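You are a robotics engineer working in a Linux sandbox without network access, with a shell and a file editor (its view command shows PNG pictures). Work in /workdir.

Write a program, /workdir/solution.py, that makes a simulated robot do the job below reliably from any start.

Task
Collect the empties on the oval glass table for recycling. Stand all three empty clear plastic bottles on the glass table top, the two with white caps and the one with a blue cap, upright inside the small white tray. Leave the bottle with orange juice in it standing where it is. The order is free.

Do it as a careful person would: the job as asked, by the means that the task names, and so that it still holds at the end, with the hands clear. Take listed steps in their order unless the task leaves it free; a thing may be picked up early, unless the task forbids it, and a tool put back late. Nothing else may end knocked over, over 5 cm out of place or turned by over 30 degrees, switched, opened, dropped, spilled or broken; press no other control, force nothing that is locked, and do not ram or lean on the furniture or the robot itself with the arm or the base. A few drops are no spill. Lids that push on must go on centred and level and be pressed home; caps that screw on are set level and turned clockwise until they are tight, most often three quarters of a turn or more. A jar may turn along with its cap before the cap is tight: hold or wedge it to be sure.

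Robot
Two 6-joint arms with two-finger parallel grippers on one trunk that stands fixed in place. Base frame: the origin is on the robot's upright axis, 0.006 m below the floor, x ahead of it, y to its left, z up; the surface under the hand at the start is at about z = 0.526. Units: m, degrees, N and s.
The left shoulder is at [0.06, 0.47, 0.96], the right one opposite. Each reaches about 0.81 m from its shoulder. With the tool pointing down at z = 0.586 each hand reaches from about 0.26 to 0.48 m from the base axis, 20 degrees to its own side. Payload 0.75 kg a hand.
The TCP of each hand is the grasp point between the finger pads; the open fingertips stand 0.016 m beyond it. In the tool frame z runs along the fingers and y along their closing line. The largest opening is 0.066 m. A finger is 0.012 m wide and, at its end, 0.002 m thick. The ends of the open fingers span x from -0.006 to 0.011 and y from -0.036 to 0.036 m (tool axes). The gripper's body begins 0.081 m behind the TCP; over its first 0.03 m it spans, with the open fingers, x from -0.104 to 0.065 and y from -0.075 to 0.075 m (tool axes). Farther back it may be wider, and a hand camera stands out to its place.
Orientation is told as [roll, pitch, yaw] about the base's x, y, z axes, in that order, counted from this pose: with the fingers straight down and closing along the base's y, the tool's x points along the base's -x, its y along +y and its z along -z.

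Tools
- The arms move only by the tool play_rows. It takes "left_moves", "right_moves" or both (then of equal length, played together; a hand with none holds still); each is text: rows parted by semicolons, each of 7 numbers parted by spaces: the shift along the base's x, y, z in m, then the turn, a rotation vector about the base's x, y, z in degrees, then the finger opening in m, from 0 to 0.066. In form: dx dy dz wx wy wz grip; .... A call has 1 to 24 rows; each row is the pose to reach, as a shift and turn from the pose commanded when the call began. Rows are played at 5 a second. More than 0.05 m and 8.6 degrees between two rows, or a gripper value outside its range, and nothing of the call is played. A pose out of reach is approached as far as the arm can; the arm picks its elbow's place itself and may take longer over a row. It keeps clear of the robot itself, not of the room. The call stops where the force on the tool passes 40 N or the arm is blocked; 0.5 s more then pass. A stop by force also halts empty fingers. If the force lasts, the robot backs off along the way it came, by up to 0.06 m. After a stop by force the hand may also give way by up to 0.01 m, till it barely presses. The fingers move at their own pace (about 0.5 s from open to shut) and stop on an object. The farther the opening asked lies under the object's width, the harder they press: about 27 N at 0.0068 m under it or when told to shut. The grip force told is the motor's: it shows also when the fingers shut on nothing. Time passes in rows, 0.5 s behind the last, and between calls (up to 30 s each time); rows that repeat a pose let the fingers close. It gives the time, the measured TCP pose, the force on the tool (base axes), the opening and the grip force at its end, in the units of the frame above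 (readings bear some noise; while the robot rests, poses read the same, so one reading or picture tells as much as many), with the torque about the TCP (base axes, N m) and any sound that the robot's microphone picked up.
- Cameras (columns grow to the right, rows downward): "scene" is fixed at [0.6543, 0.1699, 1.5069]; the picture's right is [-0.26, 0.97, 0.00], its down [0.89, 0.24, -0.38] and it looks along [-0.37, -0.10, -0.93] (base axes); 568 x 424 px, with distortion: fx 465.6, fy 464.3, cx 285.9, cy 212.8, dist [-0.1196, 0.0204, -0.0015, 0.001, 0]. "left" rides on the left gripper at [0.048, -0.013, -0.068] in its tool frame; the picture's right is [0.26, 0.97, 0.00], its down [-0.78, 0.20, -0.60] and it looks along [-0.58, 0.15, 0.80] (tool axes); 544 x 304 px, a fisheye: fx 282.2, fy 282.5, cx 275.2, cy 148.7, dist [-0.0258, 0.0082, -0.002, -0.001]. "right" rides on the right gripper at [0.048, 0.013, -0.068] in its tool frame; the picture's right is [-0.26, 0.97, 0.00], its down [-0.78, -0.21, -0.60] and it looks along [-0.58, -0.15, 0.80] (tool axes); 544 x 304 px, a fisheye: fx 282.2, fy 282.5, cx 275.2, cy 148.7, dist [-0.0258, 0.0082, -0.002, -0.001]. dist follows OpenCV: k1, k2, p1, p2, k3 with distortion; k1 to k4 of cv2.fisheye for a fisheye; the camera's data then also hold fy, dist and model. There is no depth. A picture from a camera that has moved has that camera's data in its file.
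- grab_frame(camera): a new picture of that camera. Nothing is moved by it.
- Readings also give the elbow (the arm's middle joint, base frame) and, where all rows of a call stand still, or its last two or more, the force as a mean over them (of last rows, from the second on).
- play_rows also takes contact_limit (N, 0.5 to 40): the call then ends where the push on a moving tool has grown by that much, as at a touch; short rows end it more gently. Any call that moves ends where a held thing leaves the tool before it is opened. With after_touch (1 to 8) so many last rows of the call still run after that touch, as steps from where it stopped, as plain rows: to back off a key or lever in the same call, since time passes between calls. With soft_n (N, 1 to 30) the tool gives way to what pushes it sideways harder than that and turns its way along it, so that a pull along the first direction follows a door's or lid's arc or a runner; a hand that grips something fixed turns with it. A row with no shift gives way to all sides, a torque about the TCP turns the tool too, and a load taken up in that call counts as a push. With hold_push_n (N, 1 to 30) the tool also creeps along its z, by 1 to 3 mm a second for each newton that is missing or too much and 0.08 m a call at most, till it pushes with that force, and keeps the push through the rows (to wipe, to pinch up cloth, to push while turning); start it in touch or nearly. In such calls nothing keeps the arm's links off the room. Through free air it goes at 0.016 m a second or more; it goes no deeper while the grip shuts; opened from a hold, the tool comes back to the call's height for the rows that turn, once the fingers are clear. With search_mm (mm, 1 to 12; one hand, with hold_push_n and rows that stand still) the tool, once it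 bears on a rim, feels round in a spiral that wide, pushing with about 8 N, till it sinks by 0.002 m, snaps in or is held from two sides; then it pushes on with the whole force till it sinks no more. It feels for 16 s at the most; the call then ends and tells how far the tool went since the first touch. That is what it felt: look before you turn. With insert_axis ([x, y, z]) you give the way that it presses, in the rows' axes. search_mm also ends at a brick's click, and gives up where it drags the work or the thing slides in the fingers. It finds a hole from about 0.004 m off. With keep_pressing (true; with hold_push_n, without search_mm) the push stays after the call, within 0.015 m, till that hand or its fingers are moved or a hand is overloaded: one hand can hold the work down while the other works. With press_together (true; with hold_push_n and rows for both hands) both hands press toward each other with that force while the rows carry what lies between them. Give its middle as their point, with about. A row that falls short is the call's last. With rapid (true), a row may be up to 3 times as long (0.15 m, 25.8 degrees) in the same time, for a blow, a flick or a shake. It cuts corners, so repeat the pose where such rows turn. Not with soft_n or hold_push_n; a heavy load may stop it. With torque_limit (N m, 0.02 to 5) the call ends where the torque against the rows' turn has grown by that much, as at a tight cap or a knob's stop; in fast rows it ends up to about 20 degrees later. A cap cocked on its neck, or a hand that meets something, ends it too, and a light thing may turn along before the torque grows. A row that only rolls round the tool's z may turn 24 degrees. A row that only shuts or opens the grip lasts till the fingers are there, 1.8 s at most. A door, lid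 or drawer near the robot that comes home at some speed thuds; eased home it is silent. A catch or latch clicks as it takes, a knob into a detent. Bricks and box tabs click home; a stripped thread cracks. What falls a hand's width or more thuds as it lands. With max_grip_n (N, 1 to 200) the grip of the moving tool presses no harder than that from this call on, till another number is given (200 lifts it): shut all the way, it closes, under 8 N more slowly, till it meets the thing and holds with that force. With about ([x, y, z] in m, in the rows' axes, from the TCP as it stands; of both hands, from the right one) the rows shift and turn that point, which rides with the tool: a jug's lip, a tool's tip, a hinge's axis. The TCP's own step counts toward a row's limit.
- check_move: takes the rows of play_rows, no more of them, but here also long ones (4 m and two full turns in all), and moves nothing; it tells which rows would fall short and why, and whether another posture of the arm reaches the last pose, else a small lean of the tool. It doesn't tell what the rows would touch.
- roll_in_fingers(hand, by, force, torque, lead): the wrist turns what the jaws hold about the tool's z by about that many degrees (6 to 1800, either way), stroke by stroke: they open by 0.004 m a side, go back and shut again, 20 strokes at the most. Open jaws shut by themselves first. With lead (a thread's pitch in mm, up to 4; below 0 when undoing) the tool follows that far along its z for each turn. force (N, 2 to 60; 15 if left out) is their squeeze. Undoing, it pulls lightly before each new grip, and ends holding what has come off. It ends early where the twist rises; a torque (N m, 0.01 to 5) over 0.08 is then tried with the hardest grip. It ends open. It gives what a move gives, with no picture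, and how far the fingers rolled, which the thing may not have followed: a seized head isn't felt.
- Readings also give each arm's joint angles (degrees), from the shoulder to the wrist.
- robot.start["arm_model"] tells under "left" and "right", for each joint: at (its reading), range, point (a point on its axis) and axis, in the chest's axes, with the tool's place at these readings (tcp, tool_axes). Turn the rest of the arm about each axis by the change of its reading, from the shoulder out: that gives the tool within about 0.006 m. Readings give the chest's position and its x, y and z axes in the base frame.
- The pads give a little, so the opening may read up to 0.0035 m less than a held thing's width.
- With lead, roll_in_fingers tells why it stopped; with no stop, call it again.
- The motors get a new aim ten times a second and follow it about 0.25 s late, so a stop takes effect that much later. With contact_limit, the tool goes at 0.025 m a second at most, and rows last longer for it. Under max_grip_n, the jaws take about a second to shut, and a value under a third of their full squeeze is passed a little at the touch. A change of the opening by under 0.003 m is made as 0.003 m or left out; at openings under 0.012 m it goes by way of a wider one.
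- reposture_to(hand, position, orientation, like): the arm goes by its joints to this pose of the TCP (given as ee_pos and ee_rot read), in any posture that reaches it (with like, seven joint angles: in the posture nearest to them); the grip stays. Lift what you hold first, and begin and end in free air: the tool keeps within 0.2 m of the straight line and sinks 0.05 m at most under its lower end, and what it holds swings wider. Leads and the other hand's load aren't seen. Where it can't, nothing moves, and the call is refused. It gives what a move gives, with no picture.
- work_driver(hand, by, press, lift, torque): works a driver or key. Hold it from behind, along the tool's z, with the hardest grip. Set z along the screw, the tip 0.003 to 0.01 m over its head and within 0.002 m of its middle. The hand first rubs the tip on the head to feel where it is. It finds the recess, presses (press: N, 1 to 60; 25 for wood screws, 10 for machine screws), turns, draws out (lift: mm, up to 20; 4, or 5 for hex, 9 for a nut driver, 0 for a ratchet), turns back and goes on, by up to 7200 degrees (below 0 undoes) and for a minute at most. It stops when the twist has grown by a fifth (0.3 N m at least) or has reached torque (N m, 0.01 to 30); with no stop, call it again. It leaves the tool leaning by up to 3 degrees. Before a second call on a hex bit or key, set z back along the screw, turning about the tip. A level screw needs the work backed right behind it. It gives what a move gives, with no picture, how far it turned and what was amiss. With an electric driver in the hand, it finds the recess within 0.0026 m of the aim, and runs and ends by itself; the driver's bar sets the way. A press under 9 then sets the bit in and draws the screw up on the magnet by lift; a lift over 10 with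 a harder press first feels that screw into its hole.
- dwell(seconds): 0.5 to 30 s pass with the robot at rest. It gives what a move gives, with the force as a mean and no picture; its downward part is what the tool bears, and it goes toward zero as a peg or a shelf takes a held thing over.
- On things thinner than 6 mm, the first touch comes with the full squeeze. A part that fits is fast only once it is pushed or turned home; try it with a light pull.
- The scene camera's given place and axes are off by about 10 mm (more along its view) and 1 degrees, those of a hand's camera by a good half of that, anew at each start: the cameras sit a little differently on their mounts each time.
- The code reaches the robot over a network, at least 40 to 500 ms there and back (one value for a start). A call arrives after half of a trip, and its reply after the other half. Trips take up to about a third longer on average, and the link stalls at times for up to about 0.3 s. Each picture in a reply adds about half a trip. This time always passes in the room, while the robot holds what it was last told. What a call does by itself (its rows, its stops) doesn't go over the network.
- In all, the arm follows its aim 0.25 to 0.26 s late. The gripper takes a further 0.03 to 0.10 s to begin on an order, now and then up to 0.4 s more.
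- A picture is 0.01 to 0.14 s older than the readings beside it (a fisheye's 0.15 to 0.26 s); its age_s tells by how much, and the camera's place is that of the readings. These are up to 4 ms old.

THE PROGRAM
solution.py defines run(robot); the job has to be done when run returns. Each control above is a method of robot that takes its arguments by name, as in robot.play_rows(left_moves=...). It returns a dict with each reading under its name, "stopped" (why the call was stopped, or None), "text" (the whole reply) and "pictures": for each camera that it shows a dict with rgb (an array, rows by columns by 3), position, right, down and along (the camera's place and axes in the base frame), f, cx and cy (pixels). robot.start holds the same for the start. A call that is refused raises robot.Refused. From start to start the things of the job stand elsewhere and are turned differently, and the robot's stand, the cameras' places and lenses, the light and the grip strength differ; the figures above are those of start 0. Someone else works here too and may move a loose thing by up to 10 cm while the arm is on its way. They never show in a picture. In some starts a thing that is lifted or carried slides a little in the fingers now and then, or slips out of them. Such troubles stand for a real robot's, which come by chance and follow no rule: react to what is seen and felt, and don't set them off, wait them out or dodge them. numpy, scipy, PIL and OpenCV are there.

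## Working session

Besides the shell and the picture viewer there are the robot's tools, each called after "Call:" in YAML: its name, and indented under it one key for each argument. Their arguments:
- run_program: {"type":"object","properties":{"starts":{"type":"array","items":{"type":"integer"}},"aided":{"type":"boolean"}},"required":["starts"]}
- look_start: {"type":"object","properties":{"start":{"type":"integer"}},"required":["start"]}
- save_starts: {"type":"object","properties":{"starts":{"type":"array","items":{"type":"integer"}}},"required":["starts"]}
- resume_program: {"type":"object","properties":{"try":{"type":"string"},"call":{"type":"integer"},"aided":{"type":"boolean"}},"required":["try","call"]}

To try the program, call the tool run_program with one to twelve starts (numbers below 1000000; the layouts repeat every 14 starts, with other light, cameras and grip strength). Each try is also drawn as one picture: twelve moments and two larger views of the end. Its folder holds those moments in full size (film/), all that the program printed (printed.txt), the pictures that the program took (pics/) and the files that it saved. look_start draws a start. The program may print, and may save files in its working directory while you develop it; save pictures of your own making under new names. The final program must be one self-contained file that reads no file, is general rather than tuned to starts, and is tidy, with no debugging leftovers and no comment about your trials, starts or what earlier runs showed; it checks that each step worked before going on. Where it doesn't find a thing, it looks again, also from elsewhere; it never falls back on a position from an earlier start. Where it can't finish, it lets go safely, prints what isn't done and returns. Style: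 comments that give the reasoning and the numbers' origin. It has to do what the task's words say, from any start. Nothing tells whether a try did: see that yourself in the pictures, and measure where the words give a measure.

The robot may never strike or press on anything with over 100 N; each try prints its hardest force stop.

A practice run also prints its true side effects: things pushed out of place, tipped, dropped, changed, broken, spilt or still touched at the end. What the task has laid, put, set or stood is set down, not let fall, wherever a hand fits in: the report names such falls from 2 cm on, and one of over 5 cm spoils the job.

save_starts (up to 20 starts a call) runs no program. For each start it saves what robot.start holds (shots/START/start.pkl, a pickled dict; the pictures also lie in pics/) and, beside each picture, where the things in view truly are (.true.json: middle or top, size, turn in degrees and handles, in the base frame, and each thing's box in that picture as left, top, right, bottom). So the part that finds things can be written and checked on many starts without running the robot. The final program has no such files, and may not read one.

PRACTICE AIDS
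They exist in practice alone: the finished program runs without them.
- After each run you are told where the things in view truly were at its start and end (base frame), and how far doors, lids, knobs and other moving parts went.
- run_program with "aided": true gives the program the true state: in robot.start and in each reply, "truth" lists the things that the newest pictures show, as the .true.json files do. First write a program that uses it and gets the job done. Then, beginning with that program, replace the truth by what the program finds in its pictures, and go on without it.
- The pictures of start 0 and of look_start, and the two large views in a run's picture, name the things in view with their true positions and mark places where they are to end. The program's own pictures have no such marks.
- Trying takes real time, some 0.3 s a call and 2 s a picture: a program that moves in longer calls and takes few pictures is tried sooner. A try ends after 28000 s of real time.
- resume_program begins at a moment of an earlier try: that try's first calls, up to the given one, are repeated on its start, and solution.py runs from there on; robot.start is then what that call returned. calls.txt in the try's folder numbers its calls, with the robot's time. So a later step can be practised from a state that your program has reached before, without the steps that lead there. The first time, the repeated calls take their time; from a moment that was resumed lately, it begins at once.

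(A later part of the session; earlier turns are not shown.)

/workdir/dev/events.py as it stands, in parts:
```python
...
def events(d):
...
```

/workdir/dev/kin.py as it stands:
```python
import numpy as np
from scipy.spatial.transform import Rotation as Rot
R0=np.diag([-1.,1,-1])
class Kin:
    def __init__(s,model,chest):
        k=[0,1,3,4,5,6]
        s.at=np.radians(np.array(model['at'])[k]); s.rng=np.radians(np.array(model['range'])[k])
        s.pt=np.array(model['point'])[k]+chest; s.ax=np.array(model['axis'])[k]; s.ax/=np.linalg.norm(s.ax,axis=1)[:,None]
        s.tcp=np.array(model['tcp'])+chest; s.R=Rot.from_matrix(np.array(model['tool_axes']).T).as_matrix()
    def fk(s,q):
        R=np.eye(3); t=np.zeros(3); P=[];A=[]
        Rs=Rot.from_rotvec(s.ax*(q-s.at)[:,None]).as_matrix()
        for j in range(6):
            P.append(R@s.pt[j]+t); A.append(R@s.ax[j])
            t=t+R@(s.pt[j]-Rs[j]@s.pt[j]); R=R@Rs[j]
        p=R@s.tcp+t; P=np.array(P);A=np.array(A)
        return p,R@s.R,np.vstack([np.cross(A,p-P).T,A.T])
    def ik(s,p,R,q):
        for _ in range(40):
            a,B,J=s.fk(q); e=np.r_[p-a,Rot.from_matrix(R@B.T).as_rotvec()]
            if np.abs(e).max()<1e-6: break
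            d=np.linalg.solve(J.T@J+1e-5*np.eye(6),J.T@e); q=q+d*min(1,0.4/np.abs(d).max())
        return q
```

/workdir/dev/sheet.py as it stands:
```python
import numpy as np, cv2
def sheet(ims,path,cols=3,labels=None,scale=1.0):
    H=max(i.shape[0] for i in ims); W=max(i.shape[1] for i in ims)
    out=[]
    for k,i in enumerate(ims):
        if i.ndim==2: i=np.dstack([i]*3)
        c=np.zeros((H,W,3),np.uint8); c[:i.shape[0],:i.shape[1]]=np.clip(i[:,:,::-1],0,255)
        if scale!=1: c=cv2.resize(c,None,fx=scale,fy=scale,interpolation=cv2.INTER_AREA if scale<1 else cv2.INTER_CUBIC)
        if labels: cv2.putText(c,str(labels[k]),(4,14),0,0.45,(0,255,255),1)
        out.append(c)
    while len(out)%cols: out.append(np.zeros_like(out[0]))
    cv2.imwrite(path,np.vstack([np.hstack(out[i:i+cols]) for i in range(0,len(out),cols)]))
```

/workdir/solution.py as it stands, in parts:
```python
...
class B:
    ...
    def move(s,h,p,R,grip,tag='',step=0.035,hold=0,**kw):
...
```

View /workdir/my/a.png

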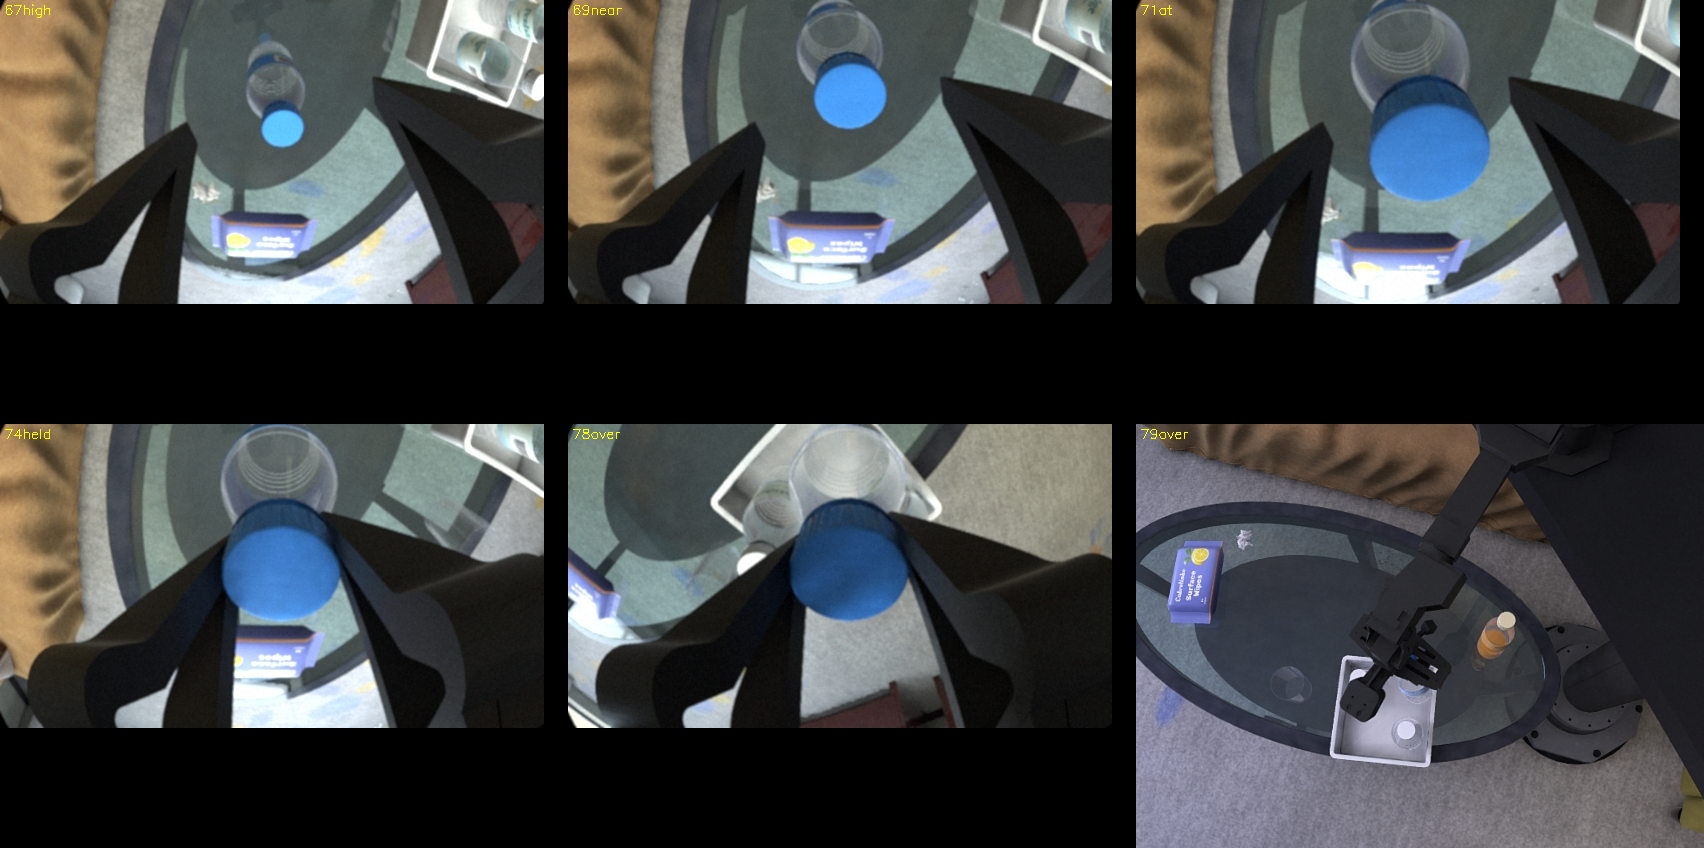

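```bash
cd /workdir
cat > dev/an2.py <<'EOF'
import pickle,sys,glob; sys.path.insert(0,'dev')
from kin import *
np.set_printoptions(precision=1,suppress=True,linewidth=200)
for s,lo,hi in [(9,18,30),(9,72,84),(2,53,58),(3,46,63),(12,18,30)]:
    L=pickle.load(open(f'runs/004_start{s}/log.pkl','rb')); print(s)
    for i,(tag,h,aim,rep) in enumerate(L):
        if not lo<=i<hi or 'left_ee_pos' not in rep: continue
        p=np.array(rep[h+'_ee_pos']); R=Rot.from_euler('xyz',rep[h+'_ee_rot'],degrees=True).as_matrix()@R0
        f=lambda n:min([R.T@(t['centre']-p)*1000 for t in rep['truth'] if t['name']==n],key=np.linalg.norm)
        print(i,tag.ljust(6),f('bottle cap'),f('empty water bottle'),np.array(rep[h+'_joint angles'])[[0,1,3,4,5,6]],rep[h+'_force'],p[2],None if aim is None else (p-aim[0])*1000)
import collections
E=collections.defaultdict(list)
for s in [1,4,5,6,7,8,9,10,11,12]:
    L=pickle.load(open(f'runs/004_start{s}/log.pkl','rb'))
    for tag,h,aim,rep in L:
        if aim is not None:
            a=np.radians(rep[h+'_ee_rot'][2]); e=(np.array(rep[h+'_ee_pos'])-aim[0])*1000
            E[tag].append(Rot.from_euler('z',-a).apply(e))
for t,e in E.items(): print(t,len(e),np.mean(e,0),np.std(e,0),np.abs(e).max(0))
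EOF
python3 dev/an2.py
```

```text
9
18 shut   [  7.2 -12.5  -3.4] [ 39.3 -12.   94.5] [ 12.6  25.1 144.6  -1.2  -8.4   1.1] [-1.3, -0.2, -3.1] 0.7222 None
19 lift0  [  6.6 -11.   -2.9] [ 38.9 -10.7  94.9] [ 12.4  11.5 145.9  -1.3   2.7   1.4] [9.9, 2.5, -13.8] 0.7775 [6.7 1.3 7.5]
21 lift   [ 6.3  1.1 -3.6] [37.3  8.2 93.5] [ 12.  -20.  131.2   0.2  50.8  -0.5] [2.5, 0.6, -10.8] 0.9635 [ 0.2 -1.6 -1.5]
22 carry  [ 7.4 -3.5 -6.7] [39.8  3.6 91.1] [34.8 43.1 46.  -0.2 74.1  0.1] [-24.5, -17.9, -6.4] 0.9517 [  0.2  -1.9 -13.3]
23 over   [ 7.  -5.  -6.7] [38.1  2.4 91.5] [34.8 55.7 44.8  0.3 62.3 -0.3] [-23.6, -15.9, 0.8] 0.8337 [-3.4 -2.1 -1.3]
26 low    [ 5.9 -6.  -6.4] [37.9  0.2 91.5] [35.  62.8 47.6 -0.2 50.5  0.1] [-2.9, -1.9, 4.4] 0.7509 [0.2 2.1 5.9]
27 touch  [ 6.4 -5.6 -5.8] [38.1 -0.2 92.2] [35.  63.5 47.6 -0.2 50.3  0.1] [-18.9, -14.4, 6.4] 0.7435 None
28 touch  [ 6.4 -6.4 -5.7] [37.9  0.4 91.3] [35.  64.  47.6 -0.2 50.   0.1] [-20.4, -14.9, 5.8] 0.7386 None
29 touch  [ 6.7 -5.7 -6.3] [38.2  0.6 91.8] [35.  64.2 47.6 -0.2 49.4  0.1] [-11.4, -7.3, 6.9] 0.7362 None
9
72 shut   [ 2.  -1.5 -4. ] [ 4.  -0.8 99. ] [-5.4 49.6 79.9  0.1 50.1  0. ] [-7.5, 0.0, 7.4] 0.719 None
73 lift0  [ 2.3 -2.3 -1.6] [  1.8   6.1 101.4] [-5.3 43.3 79.9 -0.1 55.8  0. ] [14.6, -1.4, -8.9] 0.7734 [ 6.5 -0.9  3.4]
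75 lift   [ 2.6 -0.9 -1.8] [  1.8   8.8 101.3] [-5.3 30.2 66.   0.1 84.7 -0.1] [-0.6, 0.1, -8.7] 0.9572 [ 0.6  0.7 -7.8]
76 carry  [ 5.  -1.  -3.9] [ 4.4  8.4 99.1] [30.8 42.3 43.9  0.  94.3  0.3] [-25.7, -15.1, -8.2] 0.9621 [-0.3 -2.4 -2.9]
77 over   [ 4.4 -1.5 -4.1] [ 3.   8.3 98.8] [31.3 48.4 56.8 -0.2 75.5  0.1] [4.2, 2.5, 5.6] 0.8358 [-3.9  0.   0.8]
80 low    [ 4.1 -2.2 -4. ] [ 2.6  7.2 99.1] [31.2 55.8 60.4  0.1 62.7 -0.3] [-1.4, 0.5, 3.7] 0.7471 [-0.4  1.6  2.1]
81 touch  [ 3.7 -1.8 -4.6] [ 3.1  6.8 98.5] [31.1 56.2 60.4  0.1 62.2 -0.4] [1.3, 1.2, 4.8] 0.7435 None
82 touch  [ 3.7 -2.7 -4. ] [ 2.4  6.7 99.1] [31.  56.7 60.4  0.1 61.8 -0.3] [0.0, 0.3, 4.3] 0.7391 None
83 touch  [ 3.4 -2.7 -4.3] [ 3.3  6.4 98.8] [31.  57.1 60.4  0.1 61.4 -0.4] [-1.2, -0.1, 4.3] 0.7348 None
2
53 shut   [ 5.7 -5.  -2.4] [  7.2  -3.8 100.6] [  8.   20.5 145.9   0.2  12.2  -0.2] [5.5, -0.1, -4.4] 0.7287 None
54 lift0  [ 6.  -4.  -2.1] [  6.6  -2.5 100.9] [  7.7   7.5 146.3   0.2  24.8  -0.5] [7.8, -1.5, -11.6] 0.781 [6.5 0.1 4. ]
56 lift   [ 5.8 -1.8 -3.1] [ 6.6  1.  99.9] [  8.4 -22.6 129.5  -0.1  73.    0.8] [2.2, 0.6, -8.4] 0.9729 [-2.  -1.   0.9]
57 carry  [ -4.3 -15.9  -2.1] [ -2.6 -13.4 100.9] [57.3 29.8 66.2 -0.1 85.5 -0.4] [-10.3, 16.8, -5.2] 0.96 [  4.    3.6 -12. ]
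3
46 shut   [ 0.9  2.4 -2.8] [  1.3   0.7 100.2] [ 36.8  25.8 129.8  -0.4  24.3   0.3] [-2.5, 3.6, 0.4] 0.7312 None
47 lift0  [ 1.7  0.3 -3.7] [ 1.4 -2.5 99.3] [ 36.7  15.8 129.8   0.3  33.3  -0.6] [-2.0, 0.4, -9.3] 0.7853 [ 4.2 -3.3  3.3]
49 lift   [ 2.2 -5.5 -3.8] [  2.1 -13.4  99.2] [ 36.8  -7.4 114.5   0.1  72.5  -0.1] [-0.2, -0.7, -8.9] 0.9772 [ 1.1 -0.9  0.2]
50 carry  [ 2.5 -0.8 -5.1] [ 3.  -8.6 98. ] [42.3 43.7 40.  -0.1 97.4  0.2] [-22.5, 21.6, -8.6] 0.9689 [ 2.3  0.  -8.1]
51 over   [ 2.1 -0.3 -4.7] [ 2.3 -7.7 98.3] [42.5 44.5 61.9 -0.2 73.9 -0.1] [5.0, -3.3, 5.3] 0.8483 [-2.2  1.8  1.3]
54 low    [ 1.4 -0.3 -4.9] [ 1.6 -6.3 98.1] [42.4 52.7 64.4 -0.2 63.   0.2] [-8.0, 7.2, 4.4] 0.7581 [-0.8  1.3  1.1]
55 touch  [ 1.1 -0.1 -5.2] [ 1.2 -6.1 97.8] [42.4 53.1 64.4 -0.2 62.5  0.2] [-8.9, 7.0, 4.1] 0.7538 None
56 touch  [ 0.7  0.5 -4.3] [ 1.2 -6.2 97.7] [42.4 53.5 64.5 -0.2 61.5  0.2] [3.7, -4.6, 3.1] 0.7497 None
57 touch  [ 1.3  0.7 -5.3] [ 1.4 -5.4 97.7] [42.4 53.8 64.6 -0.2 61.   0.2] [-1.8, -0.5, 4.6] 0.7467 None
58 touch  [ 1.   0.8 -4.7] [ 1.3 -5.3 98.3] [42.4 54.1 64.7 -0.2 60.5  0.1] [-0.4, -1.5, 4.3] 0.7433 None
59 touch  [ 0.8  0.6 -4.9] [ 0.9 -5.5 98.1] [42.4 54.5 64.7 -0.2 60.2  0.1] [-0.1, -1.5, 4.8] 0.7401 None
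60 touch  [ 1.   1.3 -4.8] [ 0.4 -5.5 98.2] [42.4 55.  64.7 -0.2 59.7  0.1] [-0.9, 0.6, 4.9] 0.7352 None
61 touch  [ 1.2  1.3 -4.6] [ 2.8 -5.5 98.3] [42.4 55.  64.7 -0.2 59.3  0.1] [-5.1, 4.1, 8.7] 0.7354 None
62 touch  [ 1.2  1.2 -4.9] [ 3.3 -5.4 98. ] [42.4 55.  64.6 -0.2 59.   0.1] [-14.4, 11.6, 14.1] 0.7351 None
12
18 shut   [  3.7 -10.7   0.7] [48.9 -6.6 93.4] [55.7 64.3 48.1  0.8 41.5 -0.4] [-5.3, -6.6, 4.9] 0.7424 None
19 lift0  [ 4.  -9.6  1.2] [48.4 -6.3 94.1] [55.6 60.3 47.7  0.1 47.7 -0.4] [-0.7, 1.0, -8.6] 0.7817 [-0.2 -1.  -5.3]
21 lift   [ 4.3 -7.6  1.2] [48.  -4.4 94.5] [55.7 44.8 40.2  0.  70.5 -0.2] [2.1, 0.2, -7.5] 0.9759 [ 2.6  4.6 -6.1]
22 carry  [ 0.6 -5.4  3.5] [44.9 -2.7 96.5] [27.4 21.1 79.  -0.4 54.9  0.7] [17.5, 10.8, -0.2] 0.9844 [-1.5  0.9  2.4]
23 over   [ 0.6 -8.9  3.1] [45.  -5.5 96. ] [27.2 30.6 91.6 -0.1 33.2 -0.1] [1.7, 1.6, 5.2] 0.846 [-3.  -1.9 -6. ]
26 low    [  1.1 -10.3   3.6] [45.2 -8.1 96.7] [27.1 40.6 93.   0.7 21.5 -0.6] [-11.7, -5.4, 5.9] 0.7608 [-2.4 -0.6 -1.2]
27 touch  [  0.4 -10.    3.4] [44.9 -7.8 96.3] [27.1 41.  92.9  0.8 21.1 -0.8] [-7.3, -2.9, 7.1] 0.7583 None
28 touch  [  0.9 -10.6   2.9] [45.1 -8.4 96. ] [27.1 41.7 92.8  0.9 20.7 -1. ] [-12.2, -6.0, 6.4] 0.7531 None
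29 touch  [  1.  -10.5   2.7] [45.  -8.6 95.8] [27.1 42.  92.8  0.6 20.  -0.7] [-5.9, -2.6, 5.7] 0.7509 None
up 66 [ 0.8  0.1 -2.5] [2.1 0.8 2.5] [6.5 1.9 8.6]
park 72 [-0.7  0.2  0. ] [1.9 2.3 4.3] [ 5.7  7.  11.9]
unpark 16 [-1.2 -0.9 -1. ] [1.9 4.2 1.4] [6.8 5.6 3.5]
tray 10 [-2.  -0.4 -3.4] [1.8 2.1 4.4] [ 4.2  3.6 10.2]
high 30 [-1.6 -0.2  0.6] [2.7 2.7 6.5] [ 5.4  5.2 13.1]
near 30 [-3.7  0.1 -2.7] [2.1 1.5 1.4] [9.1 4.1 5.8]
at 30 [0.6 0.1 0.6] [1.4 0.8 2.1] [3.3 2.3 6.1]
lift0 30 [ 2.1 -0.3 -1.2] [1.8 0.8 3. ] [6.8 1.8 7.5]
lift 30 [ 2.3  0.1 -4.2] [2.1 1.1 2.2] [6.3 2.4 9.1]
carry 30 [-0.5 -0.3 -1.9] [1.3 2.  6.2] [ 3.9  4.8 13.3]
over 30 [-3.1  0.1  0.4] [1.2 1.5 2.3] [6.1 4.2 7. ]
low 30 [-0.6 -0.   1.5] [1.6 0.8 2.1] [3.6 1.7 5.9]
leave 30 [-1.2 -0.2 -9.9] [ 4.5  0.8 10.6] [10.1  2.1 28.8]
full 10 [ 2.1 -0.   0. ] [1.6 1.8 2.8] [4.8 2.7 5.3]
at2 14 [2.6 0.5 1.9] [1.2 0.9 2. ] [4.4 1.9 6.9]
```

```bash
cd /workdir; cat > dev/an3.py <<'EOF'
import pickle,sys,glob; sys.path.insert(0,'dev')
from kin import *
from scipy.optimize import least_squares
np.set_printoptions(precision=1,suppress=True,linewidth=200)
for s in range(1,13):
    L=pickle.load(open(f'runs/004_start{s}/log.pkl','rb')); st=L[0][3]
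    for H in ['left','right']:
        K=Kin(st['arm_model'][H],np.array(st['chest position'])); D=[]; g=-1
        for i,(tag,h,aim,rep) in enumerate(L):
            if h!=H or 'left_ee_pos' not in rep or not 0.025<rep[h+'_width']<0.035: continue
            if tag=='shut': g+=1
            if tag not in('lift0','lift','carry','over','low') or (s==2 and tag in('over','low')): continue
            p=np.array(rep[h+'_ee_pos']); R=Rot.from_euler('xyz',rep[h+'_ee_rot'],degrees=True).as_matrix()@R0
            q=np.radians(np.array(rep[h+'_joint angles'])[[0,1,3,4,5,6]])
            f=lambda n:min([(t['centre']-p) for t in rep['truth'] if t['name']==n],key=np.linalg.norm)
            D.append((g,R,K.fk(q)[2],f('bottle cap'),f('empty water bottle')))
        if len(D)<8: continue
        for useT in (0,1):
          def res(x):
            out=[]
            for k,R,J,c,m in D:
                e=J@x[:6]; Rt=Rot.from_rotvec(e[3:]).as_matrix()@R; a=x[9+3*k:12+3*k]
                cc=np.array([a[0],0,a[1]]); mm=cc+0.103*np.array([np.sin(a[2]),0,np.cos(a[2])])
                out+=list((e[:3]+x[6:9]+Rt@cc-c)*1000)+list((e[:3]+x[6:9]+Rt@mm-m)*1000)
            return np.r_[np.array(out)/0.5,x[:6]/np.radians(3),x[6:9]/(0.01 if useT else 1e-5),x[9::3]/0.005,x[10::3]/0.005]
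          r=least_squares(res,np.zeros(9+3*(g+1)))
          print(s,H,len(D),'dq',np.degrees(r.x[:6]),'T',r.x[6:9]*1000,'rms',(r.fun[:6*len(D)]*0.5).reshape(-1,6).std(0))
EOF
python3 dev/an3.py
```

```text
1 right 15 dq [-0.6 -0.   0.1  1.5  0.4  8. ] T [ 0. -0.  0.] rms [0.6 1.3 0.3 0.3 1.  0.3]
1 right 15 dq [-0.4 -0.1  0.3  1.7  1.4  3.8] T [ 4.8 -2.1  3.9] rms [0.4 0.4 0.2 0.3 0.6 0.3]
3 left 10 dq [-1.5 -0.3 -0.1  4.3  1.5 -6.8] T [-0.  0. -0.] rms [0.8 0.6 0.4 0.5 0.7 0.6]
3 left 10 dq [-1.4 -0.3  0.   4.3  0.3 -6.9] T [-2.2  3.3  0.5] rms [0.4 0.4 0.4 0.3 0.4 0.6]
4 left 10 dq [ 0.5  0.  -0.2 -0.8  2.4 -3.9] T [-0. -0.  0.] rms [0.4 0.5 0.4 0.4 0.8 0.4]
4 left 10 dq [ 0.3  0.1 -0.3 -0.8  0.6  0. ] T [-3.2 -0.4  1.7] rms [0.3 0.3 0.3 0.3 0.3 0.3]
5 right 10 dq [ 1.3 -0.  -0.  -2.5  2.8 -4.8] T [-0.  0.  0.] rms [0.5 0.6 0.3 0.7 0.7 0.3]
5 right 10 dq [ 0.9 -0.2  0.3 -2.5  0.2  0.1] T [-4.2  1.9  3.3] rms [0.4 0.3 0.2 0.7 0.4 0.2]
6 left 10 dq [ 0.1 -0.1  0.1 -0.1  0.5  0.6] T [-0.  0.  0.] rms [0.2 0.5 0.3 0.3 0.3 0.3]
6 left 10 dq [ 0.1 -0.1  0.1 -0.1  0.4  0.7] T [-1.4  0.5  1. ] rms [0.2 0.4 0.3 0.3 0.3 0.3]
7 left 15 dq [-0.2 -0.1 -0.1  0.6  0.3  1.6] T [0. 0. 0.] rms [0.3 0.6 0.7 0.4 0.4 0.7]
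7 left 15 dq [-0.2 -0.1 -0.1  0.5  0.6  1.8] T [1.4 0.3 1.6] rms [0.3 0.4 0.7 0.3 0.3 0.7]
8 right 15 dq [ 0.2  0.1 -0.1 -1.   0.9  5.7] T [0. 0. 0.] rms [0.5 0.5 0.3 0.8 1.  0.3]
8 right 15 dq [ 0.3  0.1 -0.  -0.8  1.4  4.7] T [2.8 0.9 2.4] rms [0.4 0.3 0.3 0.8 0.9 0.3]
9 right 15 dq [-1.7 -0.3 -0.2  4.3  2.8 -3.9] T [ 0. -0.  0.] rms [1.  1.  0.8 1.5 2.  0.8]
9 right 15 dq [-1.3 -0.4 -0.   4.4  1.4 -3.4] T [ 1.6 -3.2 -0.2] rms [0.4 0.8 0.8 1.2 2.  0.8]
10 left 15 dq [ 1.4 -0.4  0.4 -3.6 -3.1 -0.1] T [ 0. -0. -0.] rms [0.6 1.4 0.6 0.6 1.2 0.7]
10 left 15 dq [ 1.2 -0.4  0.5 -3.5 -0.5 -1.3] T [ 5.  -2.  -1.8] rms [0.3 0.5 0.6 0.4 0.5 0.7]
11 right 15 dq [-0.3  0.  -0.1  0.8  0.8 -3.7] T [-0. -0.  0.] rms [0.3 0.5 0.3 0.4 0.4 0.3]
11 right 15 dq [-0.3  0.  -0.1  0.9  0.5 -3.5] T [-1.3 -0.6  2.1] rms [0.2 0.3 0.3 0.4 0.2 0.3]
12 right 15 dq [-1.4  0.6 -1.   2.2  1.1 -0.1] T [ 0. -0. -0.] rms [0.8 1.4 0.6 0.8 1.5 0.6]
12 right 15 dq [-0.8  0.1 -0.1  2.7  0.9 -1.8] T [ 7.2 -2.6  1. ] rms [0.4 0.4 0.3 0.8 0.8 0.4]
```

```bash
cd /workdir
cat dev/kin.py > solution.py; cat >> solution.py <<'EOF'
import pickle,re
def tool(yaw,tilt):
    return Rot.from_euler('ZY',[yaw,-tilt],degrees=True).as_matrix()@R0
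def run(robot):
    st=robot.start; out=[]
    for h,sg in (('left',1),('right',-1)):
        P=np.array(st[h+'_ee_pos']); R=Rot.from_euler('xyz',st[h+'_ee_rot'],degrees=True).as_matrix()@R0
        for tilt in ((-20,0,20) if h=='left' else (0,)):
          for yaw in range(-165,91,15):
            for z in ((0.70,0.73,0.77,0.81) if tilt==0 else (0.71,)):
                w=Rot.from_matrix(tool(yaw*sg,tilt)@R.T).as_rotvec(degrees=True)
                rows=[np.r_[np.array([x,0.12*sg,z])-P,w,0.066] for x in (0.38,0.10)]
                t=robot.check_move(**{h+'_moves':';'.join(' '.join('%.4f'%v for v in r) for r in rows)})
                out.append((h,tilt,yaw,z,t['text']))
    print({k:v for k,v in t.items() if k!='truth'})
    print({k:v for k,v in robot.check_move(left_moves='0 0 0.01 0 0 0 0.066').items() if k!='truth'})
    pickle.dump(out,open('log.pkl','wb'))
    robot.reposture_to(hand='left',position=[0.45,0.15,0.95],orientation=[0,0,0])
    robot.reposture_to(hand='right',position=[0.42,-0.10,0.98],orientation=[0,-62,90])
    r=robot.grab_frame(camera='right')
    robot.reposture_to(hand='left',position=[0.45,0.15,0.95],orientation=[0,0,90])
    r=robot.grab_frame(camera='right')
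    robot.reposture_to(hand='right',position=[0.42,-0.20,0.85],orientation=[0,-52,130])
    r=robot.grab_frame(camera='right')
EOF
```

```text
(no output)
```

Call:
run_program:
  starts: [13]
  aided: true

```text
start 13: the program ran to its end; ended at 19 s after 188 calls; force stops 0; side effects: none; picture: runs/005_start13/film.png
truly, at the start (base frame, m): empty water bottle middle [0.357, -0.179, 0.619], turned -48.0 degrees; white tray middle [0.537, -0.052, 0.552], turned 0.0 degrees; empty water bottle middle [0.309, 0.005, 0.619], turned 18.0 degrees; empty water bottle middle [0.408, 0.22, 0.619], turned -71.0 degrees; bottle cap middle [0.357, -0.179, 0.722], turned -48.0 degrees; bottle cap middle [0.408, 0.22, 0.722], turned -71.0 degrees; bottle cap middle [0.298, 0.16, 0.722], turned 156.0 degrees; bottle cap middle [0.309, 0.005, 0.722], turned 18.0 degrees; used glass middle [0.566, -0.247, 0.562], turned -174.0 degrees; juice bottle middle [0.298, 0.16, 0.619], turned 156.0 degrees
truly, at the end (base frame, m): empty water bottle middle [0.357, -0.179, 0.619], turned -48.0 degrees; white tray middle [0.537, -0.052, 0.552], turned 0.0 degrees; empty water bottle middle [0.309, 0.005, 0.619], turned 18.0 degrees; empty water bottle middle [0.408, 0.22, 0.619], turned -71.0 degrees; bottle cap middle [0.357, -0.179, 0.722], turned -48.0 degrees; bottle cap middle [0.408, 0.22, 0.722], turned -71.0 degrees; bottle cap middle [0.309, 0.005, 0.722], turned 18.0 degrees; bottle cap middle [0.298, 0.16, 0.722], turned 156.0 degrees; used glass middle [0.566, -0.247, 0.562], turned -174.0 degrees; juice bottle middle [0.298, 0.16, 0.619], turned 156.0 degrees
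{'stopped': None, 'text': "right hand would fall short: row 2 (row 2: the arm would meet the robot's body; short by 0.124 m and 0.0 degrees; no clear posture reaches the last pose from here)", 'right hand would fall short': "row 2 (row 2: the arm would meet the robot's body; short by 0.124 m and 0.0 degrees; no clear posture reaches the last pose from here)", 'pictures': {}}
{'stopped': None, 'text': 'every row is in reach', 'every row is in reach': '', 'pictures': {}}
```

```bash
cd /workdir; python3 -c "
import pickle,re,collections,glob,sys,cv2
sys.path.insert(0,'dev')
from sheet import *
L=pickle.load(open('runs/005_start13/log.pkl','rb'))
T=collections.defaultdict(list)
for h,tilt,yaw,z,t in L:
    m=re.search(r'row 2: (.*?); short by ([\d.]+) m and ([\d.]+)',t)
    T[yaw].append('%.3f%s'%(0.1+float(m[2]),' ' if 'body' in m[1] else '*') if m else '  -   ')
print('      L-20   L.70   L.73   L.77   L.81   L+20   R.70 ...')
for y,v in T.items(): print('%4d'%y,' '.join(v))
fs=sorted(glob.glob('runs/005_start13/pics/*right.png'))[1:]; fs+=sorted(glob.glob('runs/005_start13/film/*.png'))[-1:]
sheet([np.clip(255*(cv2.imread(f)[:,:,::-1]/255.)**0.55,0,255) for f in fs],'my/a.png',2,scale=1.3)
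"
```

```text
      L-20   L.70   L.73   L.77   L.81   L+20   R.70 ...
-165 0.320  0.288  0.216  0.216  0.199  0.198  0.287  0.214  0.213  0.198 
-150 0.311  0.281  0.227  0.227  0.209  0.211  0.279  0.227  0.225  0.208 
-135 0.292  0.266  0.241  0.235  0.217  0.222  0.264  0.240  0.234  0.216 
-120 0.265  0.252  0.250  0.240  0.223  0.233  0.250  0.249  0.238  0.220 
-105 0.261  0.253  0.253  0.241  0.226  0.246  0.251  0.251  0.240  0.225 
 -90 0.252  0.252  0.252  0.238  0.226  0.252  0.251  0.251  0.236  0.223 
 -75 0.242  0.252  0.252  0.240  0.225  0.259  0.250  0.250  0.238  0.224 
 -60 0.235  0.249  0.249  0.240  0.225  0.264  0.247  0.247  0.239  0.223 
 -45 0.225  0.240  0.240  0.237  0.220  0.265  0.240  0.239  0.237  0.219 
 -30 0.216  0.240  0.240  0.231  0.213  0.263  0.239  0.239  0.230  0.211 
 -15 0.213  0.243  0.243  0.217  0.201  0.265  0.242  0.243  0.217  0.201 
   0 0.211  0.243  0.243  0.204  0.190  0.265  0.242  0.242  0.202  0.190 
  15 0.207  0.239  0.239  0.219  0.202  0.259  0.237  0.237  0.217  0.201 
  30 0.217  0.230  0.231  0.231  0.214  0.258  0.230  0.230  0.230  0.213 
  45 0.226  0.244  0.244  0.239  0.222  0.267  0.242  0.242  0.237  0.220 
  60 0.238  0.250  0.250  0.242  0.226  0.266  0.250  0.250  0.241  0.223 
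  75 0.247  0.253  0.253  0.241  0.227  0.262  0.252  0.252  0.240  0.224 
  90 0.254  0.254  0.254  0.238  0.226  0.254  0.252  0.252  0.236  0.224 
```

View /workdir/my/a.png

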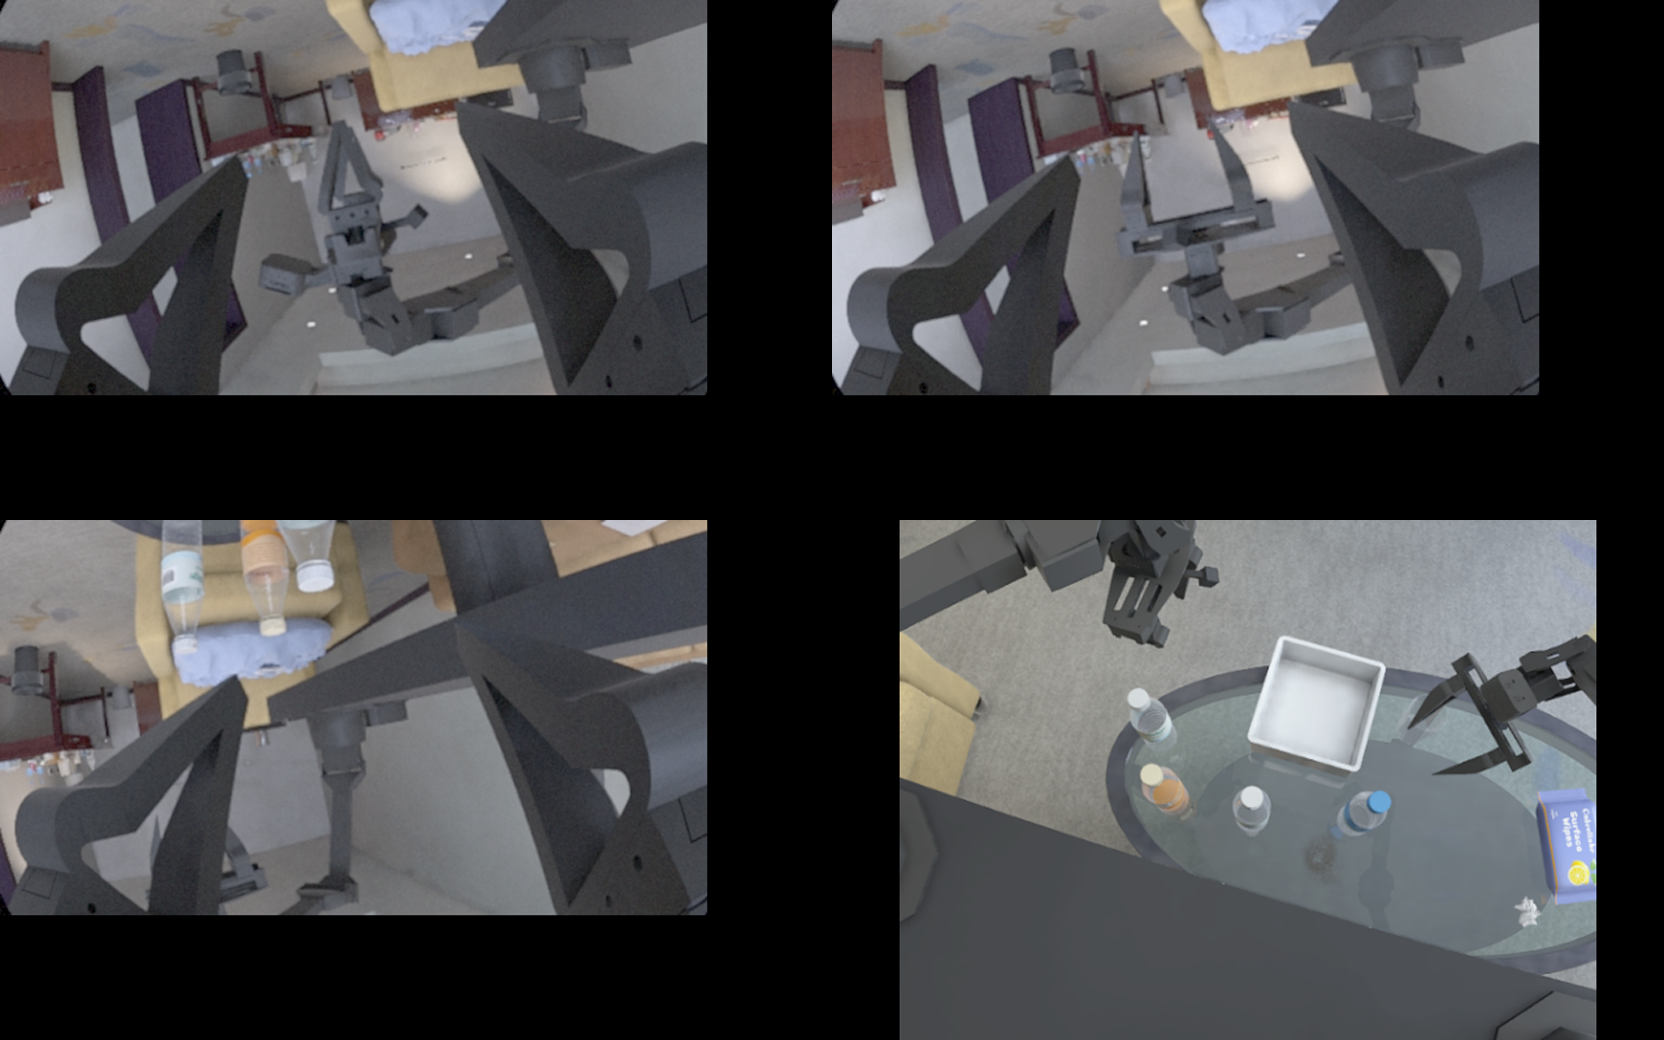

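```bash
cd /workdir
cat > dev/cam.py <<'EOF'
import numpy as np, cv2
from scipy.spatial.transform import Rotation as Rot
class Cam:
    def __init__(s,pic):
        s.rgb=np.asarray(pic['rgb']); s.f=np.array([pic['f'],pic.get('fy',pic['f'])]); s.c=np.array([pic['cx'],pic['cy']])
        s.k=np.array(pic['dist'],float); s.fish=pic['model']=='fisheye'
        s.p=np.array(pic['position'],float); s.R=Rot.from_matrix(np.column_stack([pic['right'],pic['down'],pic['along']])).as_matrix()
    def pix(s,v):
        x,y,z=v[...,0],v[...,1],v[...,2]; k=s.k
        if s.fish:
            r=np.hypot(x,y)+1e-12; t=np.minimum(np.arctan2(r,z),1.5); t2=t*t
            g=t*(1+t2*(k[0]+t2*(k[1]+t2*(k[2]+t2*k[3]))))/r; u,w=x*g,y*g
        else:
            z=np.maximum(z,1e-3); x,y=x/z,y/z; r2=x*x+y*y; g=1+r2*(k[0]+r2*(k[1]+r2*k[4]))
            u=x*g+2*k[2]*x*y+k[3]*(r2+2*x*x); w=y*g+k[2]*(r2+2*y*y)+2*k[3]*x*y
        return np.stack([u,w],-1)*s.f+s.c
    def project(s,P): return s.pix((np.asarray(P)-s.p)@s.R)
    def rays(s,uv):
        K=np.array([[s.f[0],0,s.c[0]],[0,s.f[1],s.c[1]],[0,0,1]]); uv=np.asarray(uv,float).reshape(-1,1,2)
        n=(cv2.fisheye.undistortPoints(uv,K,s.k) if s.fish else cv2.undistortPoints(uv,K,s.k))[:,0]
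        v=np.c_[n,np.ones(len(n))]; return v/np.linalg.norm(v,axis=1)[:,None]
    def top(s,c,half,res):
        a=np.arange(-half,half,res); X,Y=np.meshgrid(a+c[0],a+c[1]); uv=s.project(np.dstack([X,Y,X*0+c[2]])).astype(np.float32)
        return cv2.remap(s.rgb,uv,None,cv2.INTER_LINEAR)
EOF
python3 -c "
import pickle,sys; sys.path.insert(0,'dev')
from sheet import *; from cam import *
ims=[];lb=[]
for s in [1,2,4,6,9,10]:
    L=pickle.load(open(f'runs/004_start{s}/log.pkl','rb')); seen={}
    for t,h,a,r in L[1:]:
        if 'taken' in r and t in('scene','tray','over','full','end'):
            T=[x for x in L[0][3]['truth'] if x['name']=='white tray'][0]; c=np.array(T['centre'])+[0,0,0.04]
            seen[t,h=='scene']=Cam(r['pictures'][h]).top(c,0.2,0.0017)
    for k,im in seen.items(): ims.append(im); lb.append(f'{s} {k}')
sheet(ims,'my/a.png',6,lb)
"
```

```text
(no output)
```

View /workdir/my/a.png

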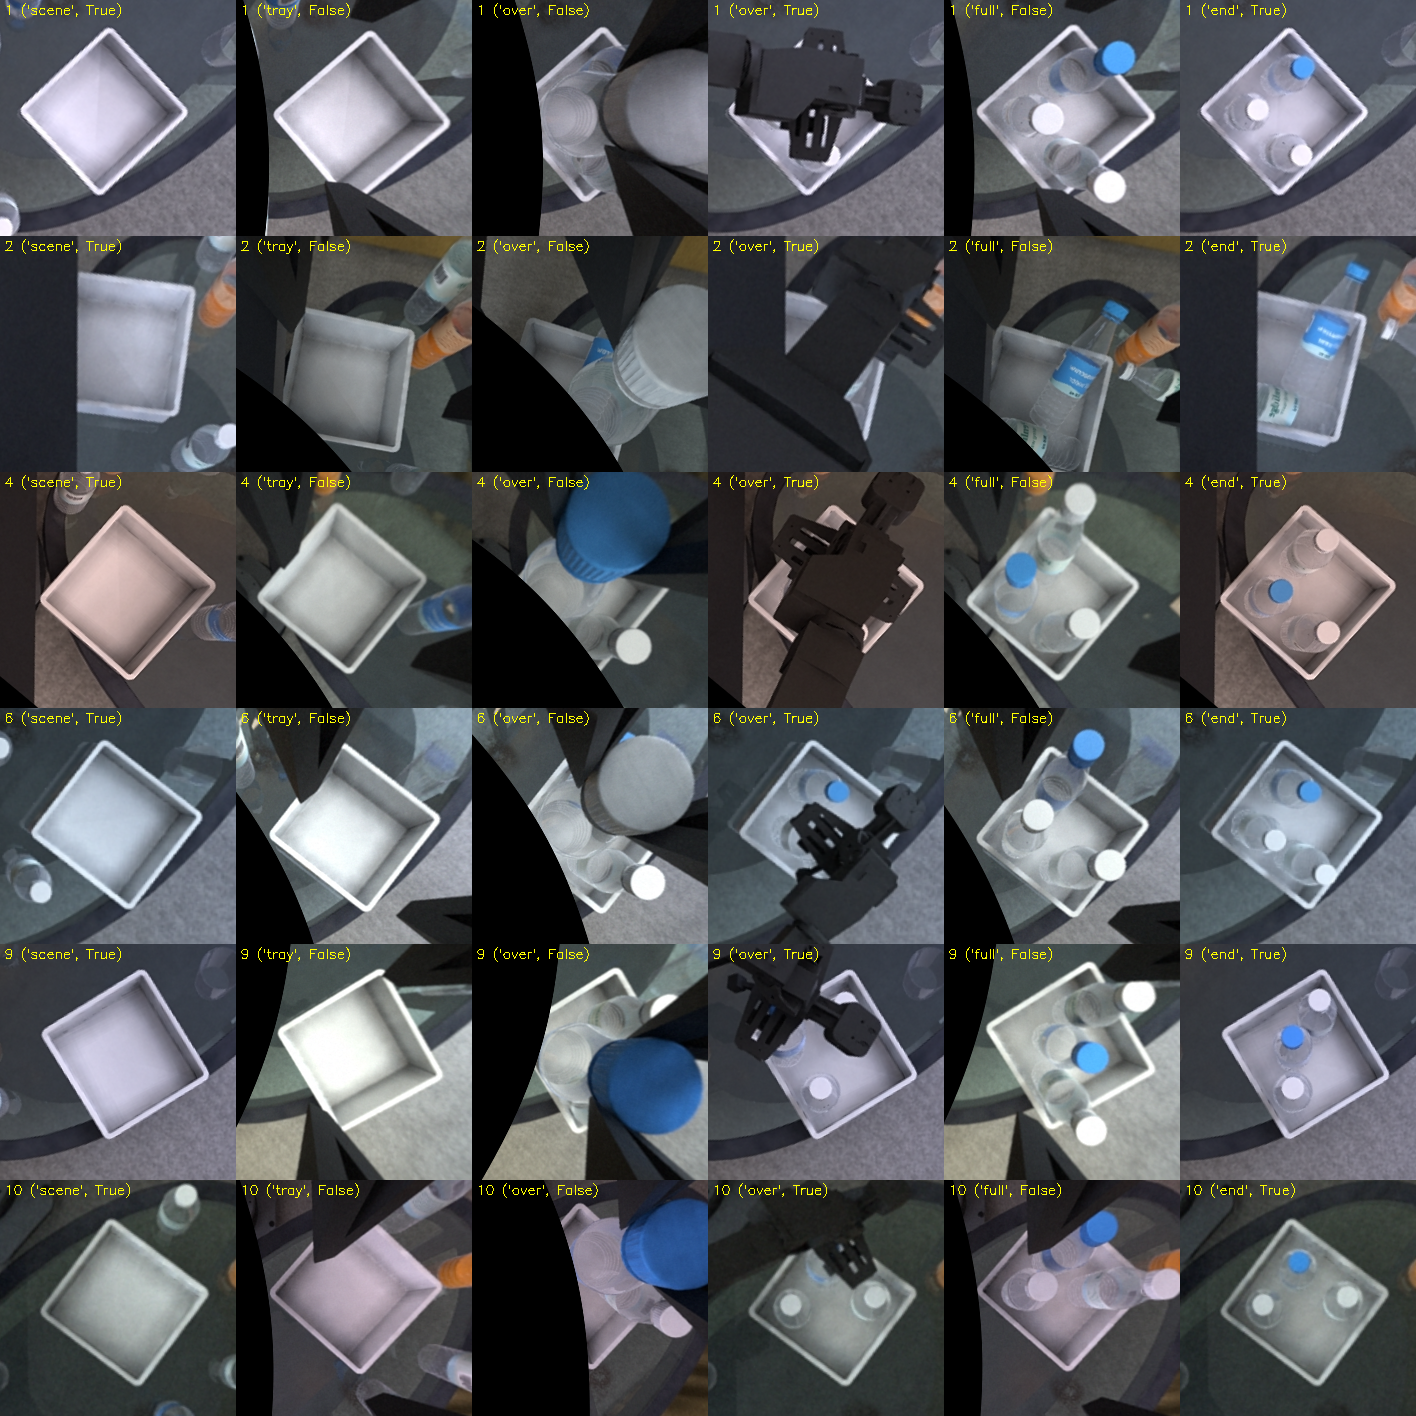

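Call:
save_starts:
  starts: [20,21,22,23,24,25,26,27,28,29,30,31,32,33,34,35,36,37,38,39]

```text
shots/20: start.pkl, pics/000_scene.true.json, pics/000_right.true.json, pics/000_left.true.json
shots/21: start.pkl, pics/000_scene.true.json, pics/000_right.true.json, pics/000_left.true.json
shots/22: start.pkl, pics/000_scene.true.json, pics/000_right.true.json, pics/000_left.true.json
shots/23: start.pkl, pics/000_scene.true.json, pics/000_right.true.json, pics/000_left.true.json
shots/24: start.pkl, pics/000_scene.true.json, pics/000_right.true.json, pics/000_left.true.json
shots/25: start.pkl, pics/000_scene.true.json, pics/000_right.true.json, pics/000_left.true.json
shots/26: start.pkl, pics/000_scene.true.json, pics/000_right.true.json, pics/000_left.true.json
shots/27: start.pkl, pics/000_scene.true.json, pics/000_right.true.json, pics/000_left.true.json
shots/28: start.pkl, pics/000_scene.true.json, pics/000_right.true.json, pics/000_left.true.json
shots/29: start.pkl, pics/000_scene.true.json, pics/000_right.true.json, pics/000_left.true.json
shots/30: start.pkl, pics/000_scene.true.json, pics/000_right.true.json, pics/000_left.true.json
shots/31: start.pkl, pics/000_scene.true.json, pics/000_right.true.json, pics/000_left.true.json
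shots/32: start.pkl, pics/000_scene.true.json, pics/000_right.true.json, pics/000_left.true.json
shots/33: start.pkl, pics/000_scene.true.json, pics/000_right.true.json, pics/000_left.true.json
shots/34: start.pkl, pics/000_scene.true.json, pics/000_right.true.json, pics/000_left.true.json
shots/35: start.pkl, pics/000_scene.true.json, pics/000_right.true.json, pics/000_left.true.json
shots/36: start.pkl, pics/000_scene.true.json, pics/000_right.true.json, pics/000_left.true.json
shots/37: start.pkl, pics/000_scene.true.json, pics/000_right.true.json, pics/000_left.true.json
shots/38: start.pkl, pics/000_scene.true.json, pics/000_right.true.json, pics/000_left.true.json
shots/39: start.pkl, pics/000_scene.true.json, pics/000_right.true.json, pics/000_left.true.json
```

Call:
save_starts:
  starts: [40,41,42,43,44,45,46,47,48,49,50,51,52,53,54,55,56,57,58,59]

```text
shots/40: start.pkl, pics/000_scene.true.json, pics/000_right.true.json, pics/000_left.true.json
shots/41: start.pkl, pics/000_scene.true.json, pics/000_right.true.json, pics/000_left.true.json
shots/42: start.pkl, pics/000_scene.true.json, pics/000_right.true.json, pics/000_left.true.json
shots/43: start.pkl, pics/000_scene.true.json, pics/000_right.true.json, pics/000_left.true.json
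shots/44: start.pkl, pics/000_scene.true.json, pics/000_right.true.json, pics/000_left.true.json
shots/45: start.pkl, pics/000_scene.true.json, pics/000_right.true.json, pics/000_left.true.json
shots/46: start.pkl, pics/000_scene.true.json, pics/000_right.true.json, pics/000_left.true.json
shots/47: start.pkl, pics/000_scene.true.json, pics/000_right.true.json, pics/000_left.true.json
shots/48: start.pkl, pics/000_scene.true.json, pics/000_right.true.json, pics/000_left.true.json
shots/49: start.pkl, pics/000_scene.true.json, pics/000_right.true.json, pics/000_left.true.json
shots/50: start.pkl, pics/000_scene.true.json, pics/000_right.true.json, pics/000_left.true.json
shots/51: start.pkl, pics/000_scene.true.json, pics/000_right.true.json, pics/000_left.true.json
shots/52: start.pkl, pics/000_scene.true.json, pics/000_right.true.json, pics/000_left.true.json
shots/53: start.pkl, pics/000_scene.true.json, pics/000_right.true.json, pics/000_left.true.json
shots/54: start.pkl, pics/000_scene.true.json, pics/000_right.true.json, pics/000_left.true.json
shots/55: start.pkl, pics/000_scene.true.json, pics/000_right.true.json, pics/000_left.true.json
shots/56: start.pkl, pics/000_scene.true.json, pics/000_right.true.json, pics/000_left.true.json
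shots/57: start.pkl, pics/000_scene.true.json, pics/000_right.true.json, pics/000_left.true.json
shots/58: start.pkl, pics/000_scene.true.json, pics/000_right.true.json, pics/000_left.true.json
shots/59: start.pkl, pics/000_scene.true.json, pics/000_right.true.json, pics/000_left.true.json
```

```bash
cd /workdir; python3 -c "
import pickle,sys; sys.path.insert(0,'dev')
from sheet import *; from cam import *; from kin import R0
ims=[];lb=[]
for s,h in [(1,'left'),(10,'right'),(12,'right'),(4,'left')]:
    d=pickle.load(open(f'shots/{s}/start.pkl','rb')); c=Cam(d['pictures'][h]); R=Rot.from_euler('xyz',d[h+'_ee_rot'],degrees=True).as_matrix()@R0; p=np.array(d[h+'_ee_pos'])
    for sg in (-1,1):
        P=np.array([[-0.006,sg*0.033,0.016],[0.006,sg*0.033,0.016],[0.006,sg*0.035,0.016],[0,sg*0.033,0]]); uv=c.project(p+P@R.T)
        o=np.round(uv[:2].mean(0)).astype(int)-[50,35]
        im=cv2.resize((255*(c.rgb[o[1]:o[1]+100,o[0]:o[0]+100]/255.)**0.6).astype(np.uint8),None,fx=4,fy=4,interpolation=cv2.INTER_CUBIC)
        for u in uv: cv2.circle(im,tuple(((u-o+0.5)*4).astype(int).tolist()),3,(255,0,0),-1)
        ims.append(im); lb.append(f'{s}{h} {o}')
sheet(ims,'my/a.png',4,lb)
"
```

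```text
(no output)
```

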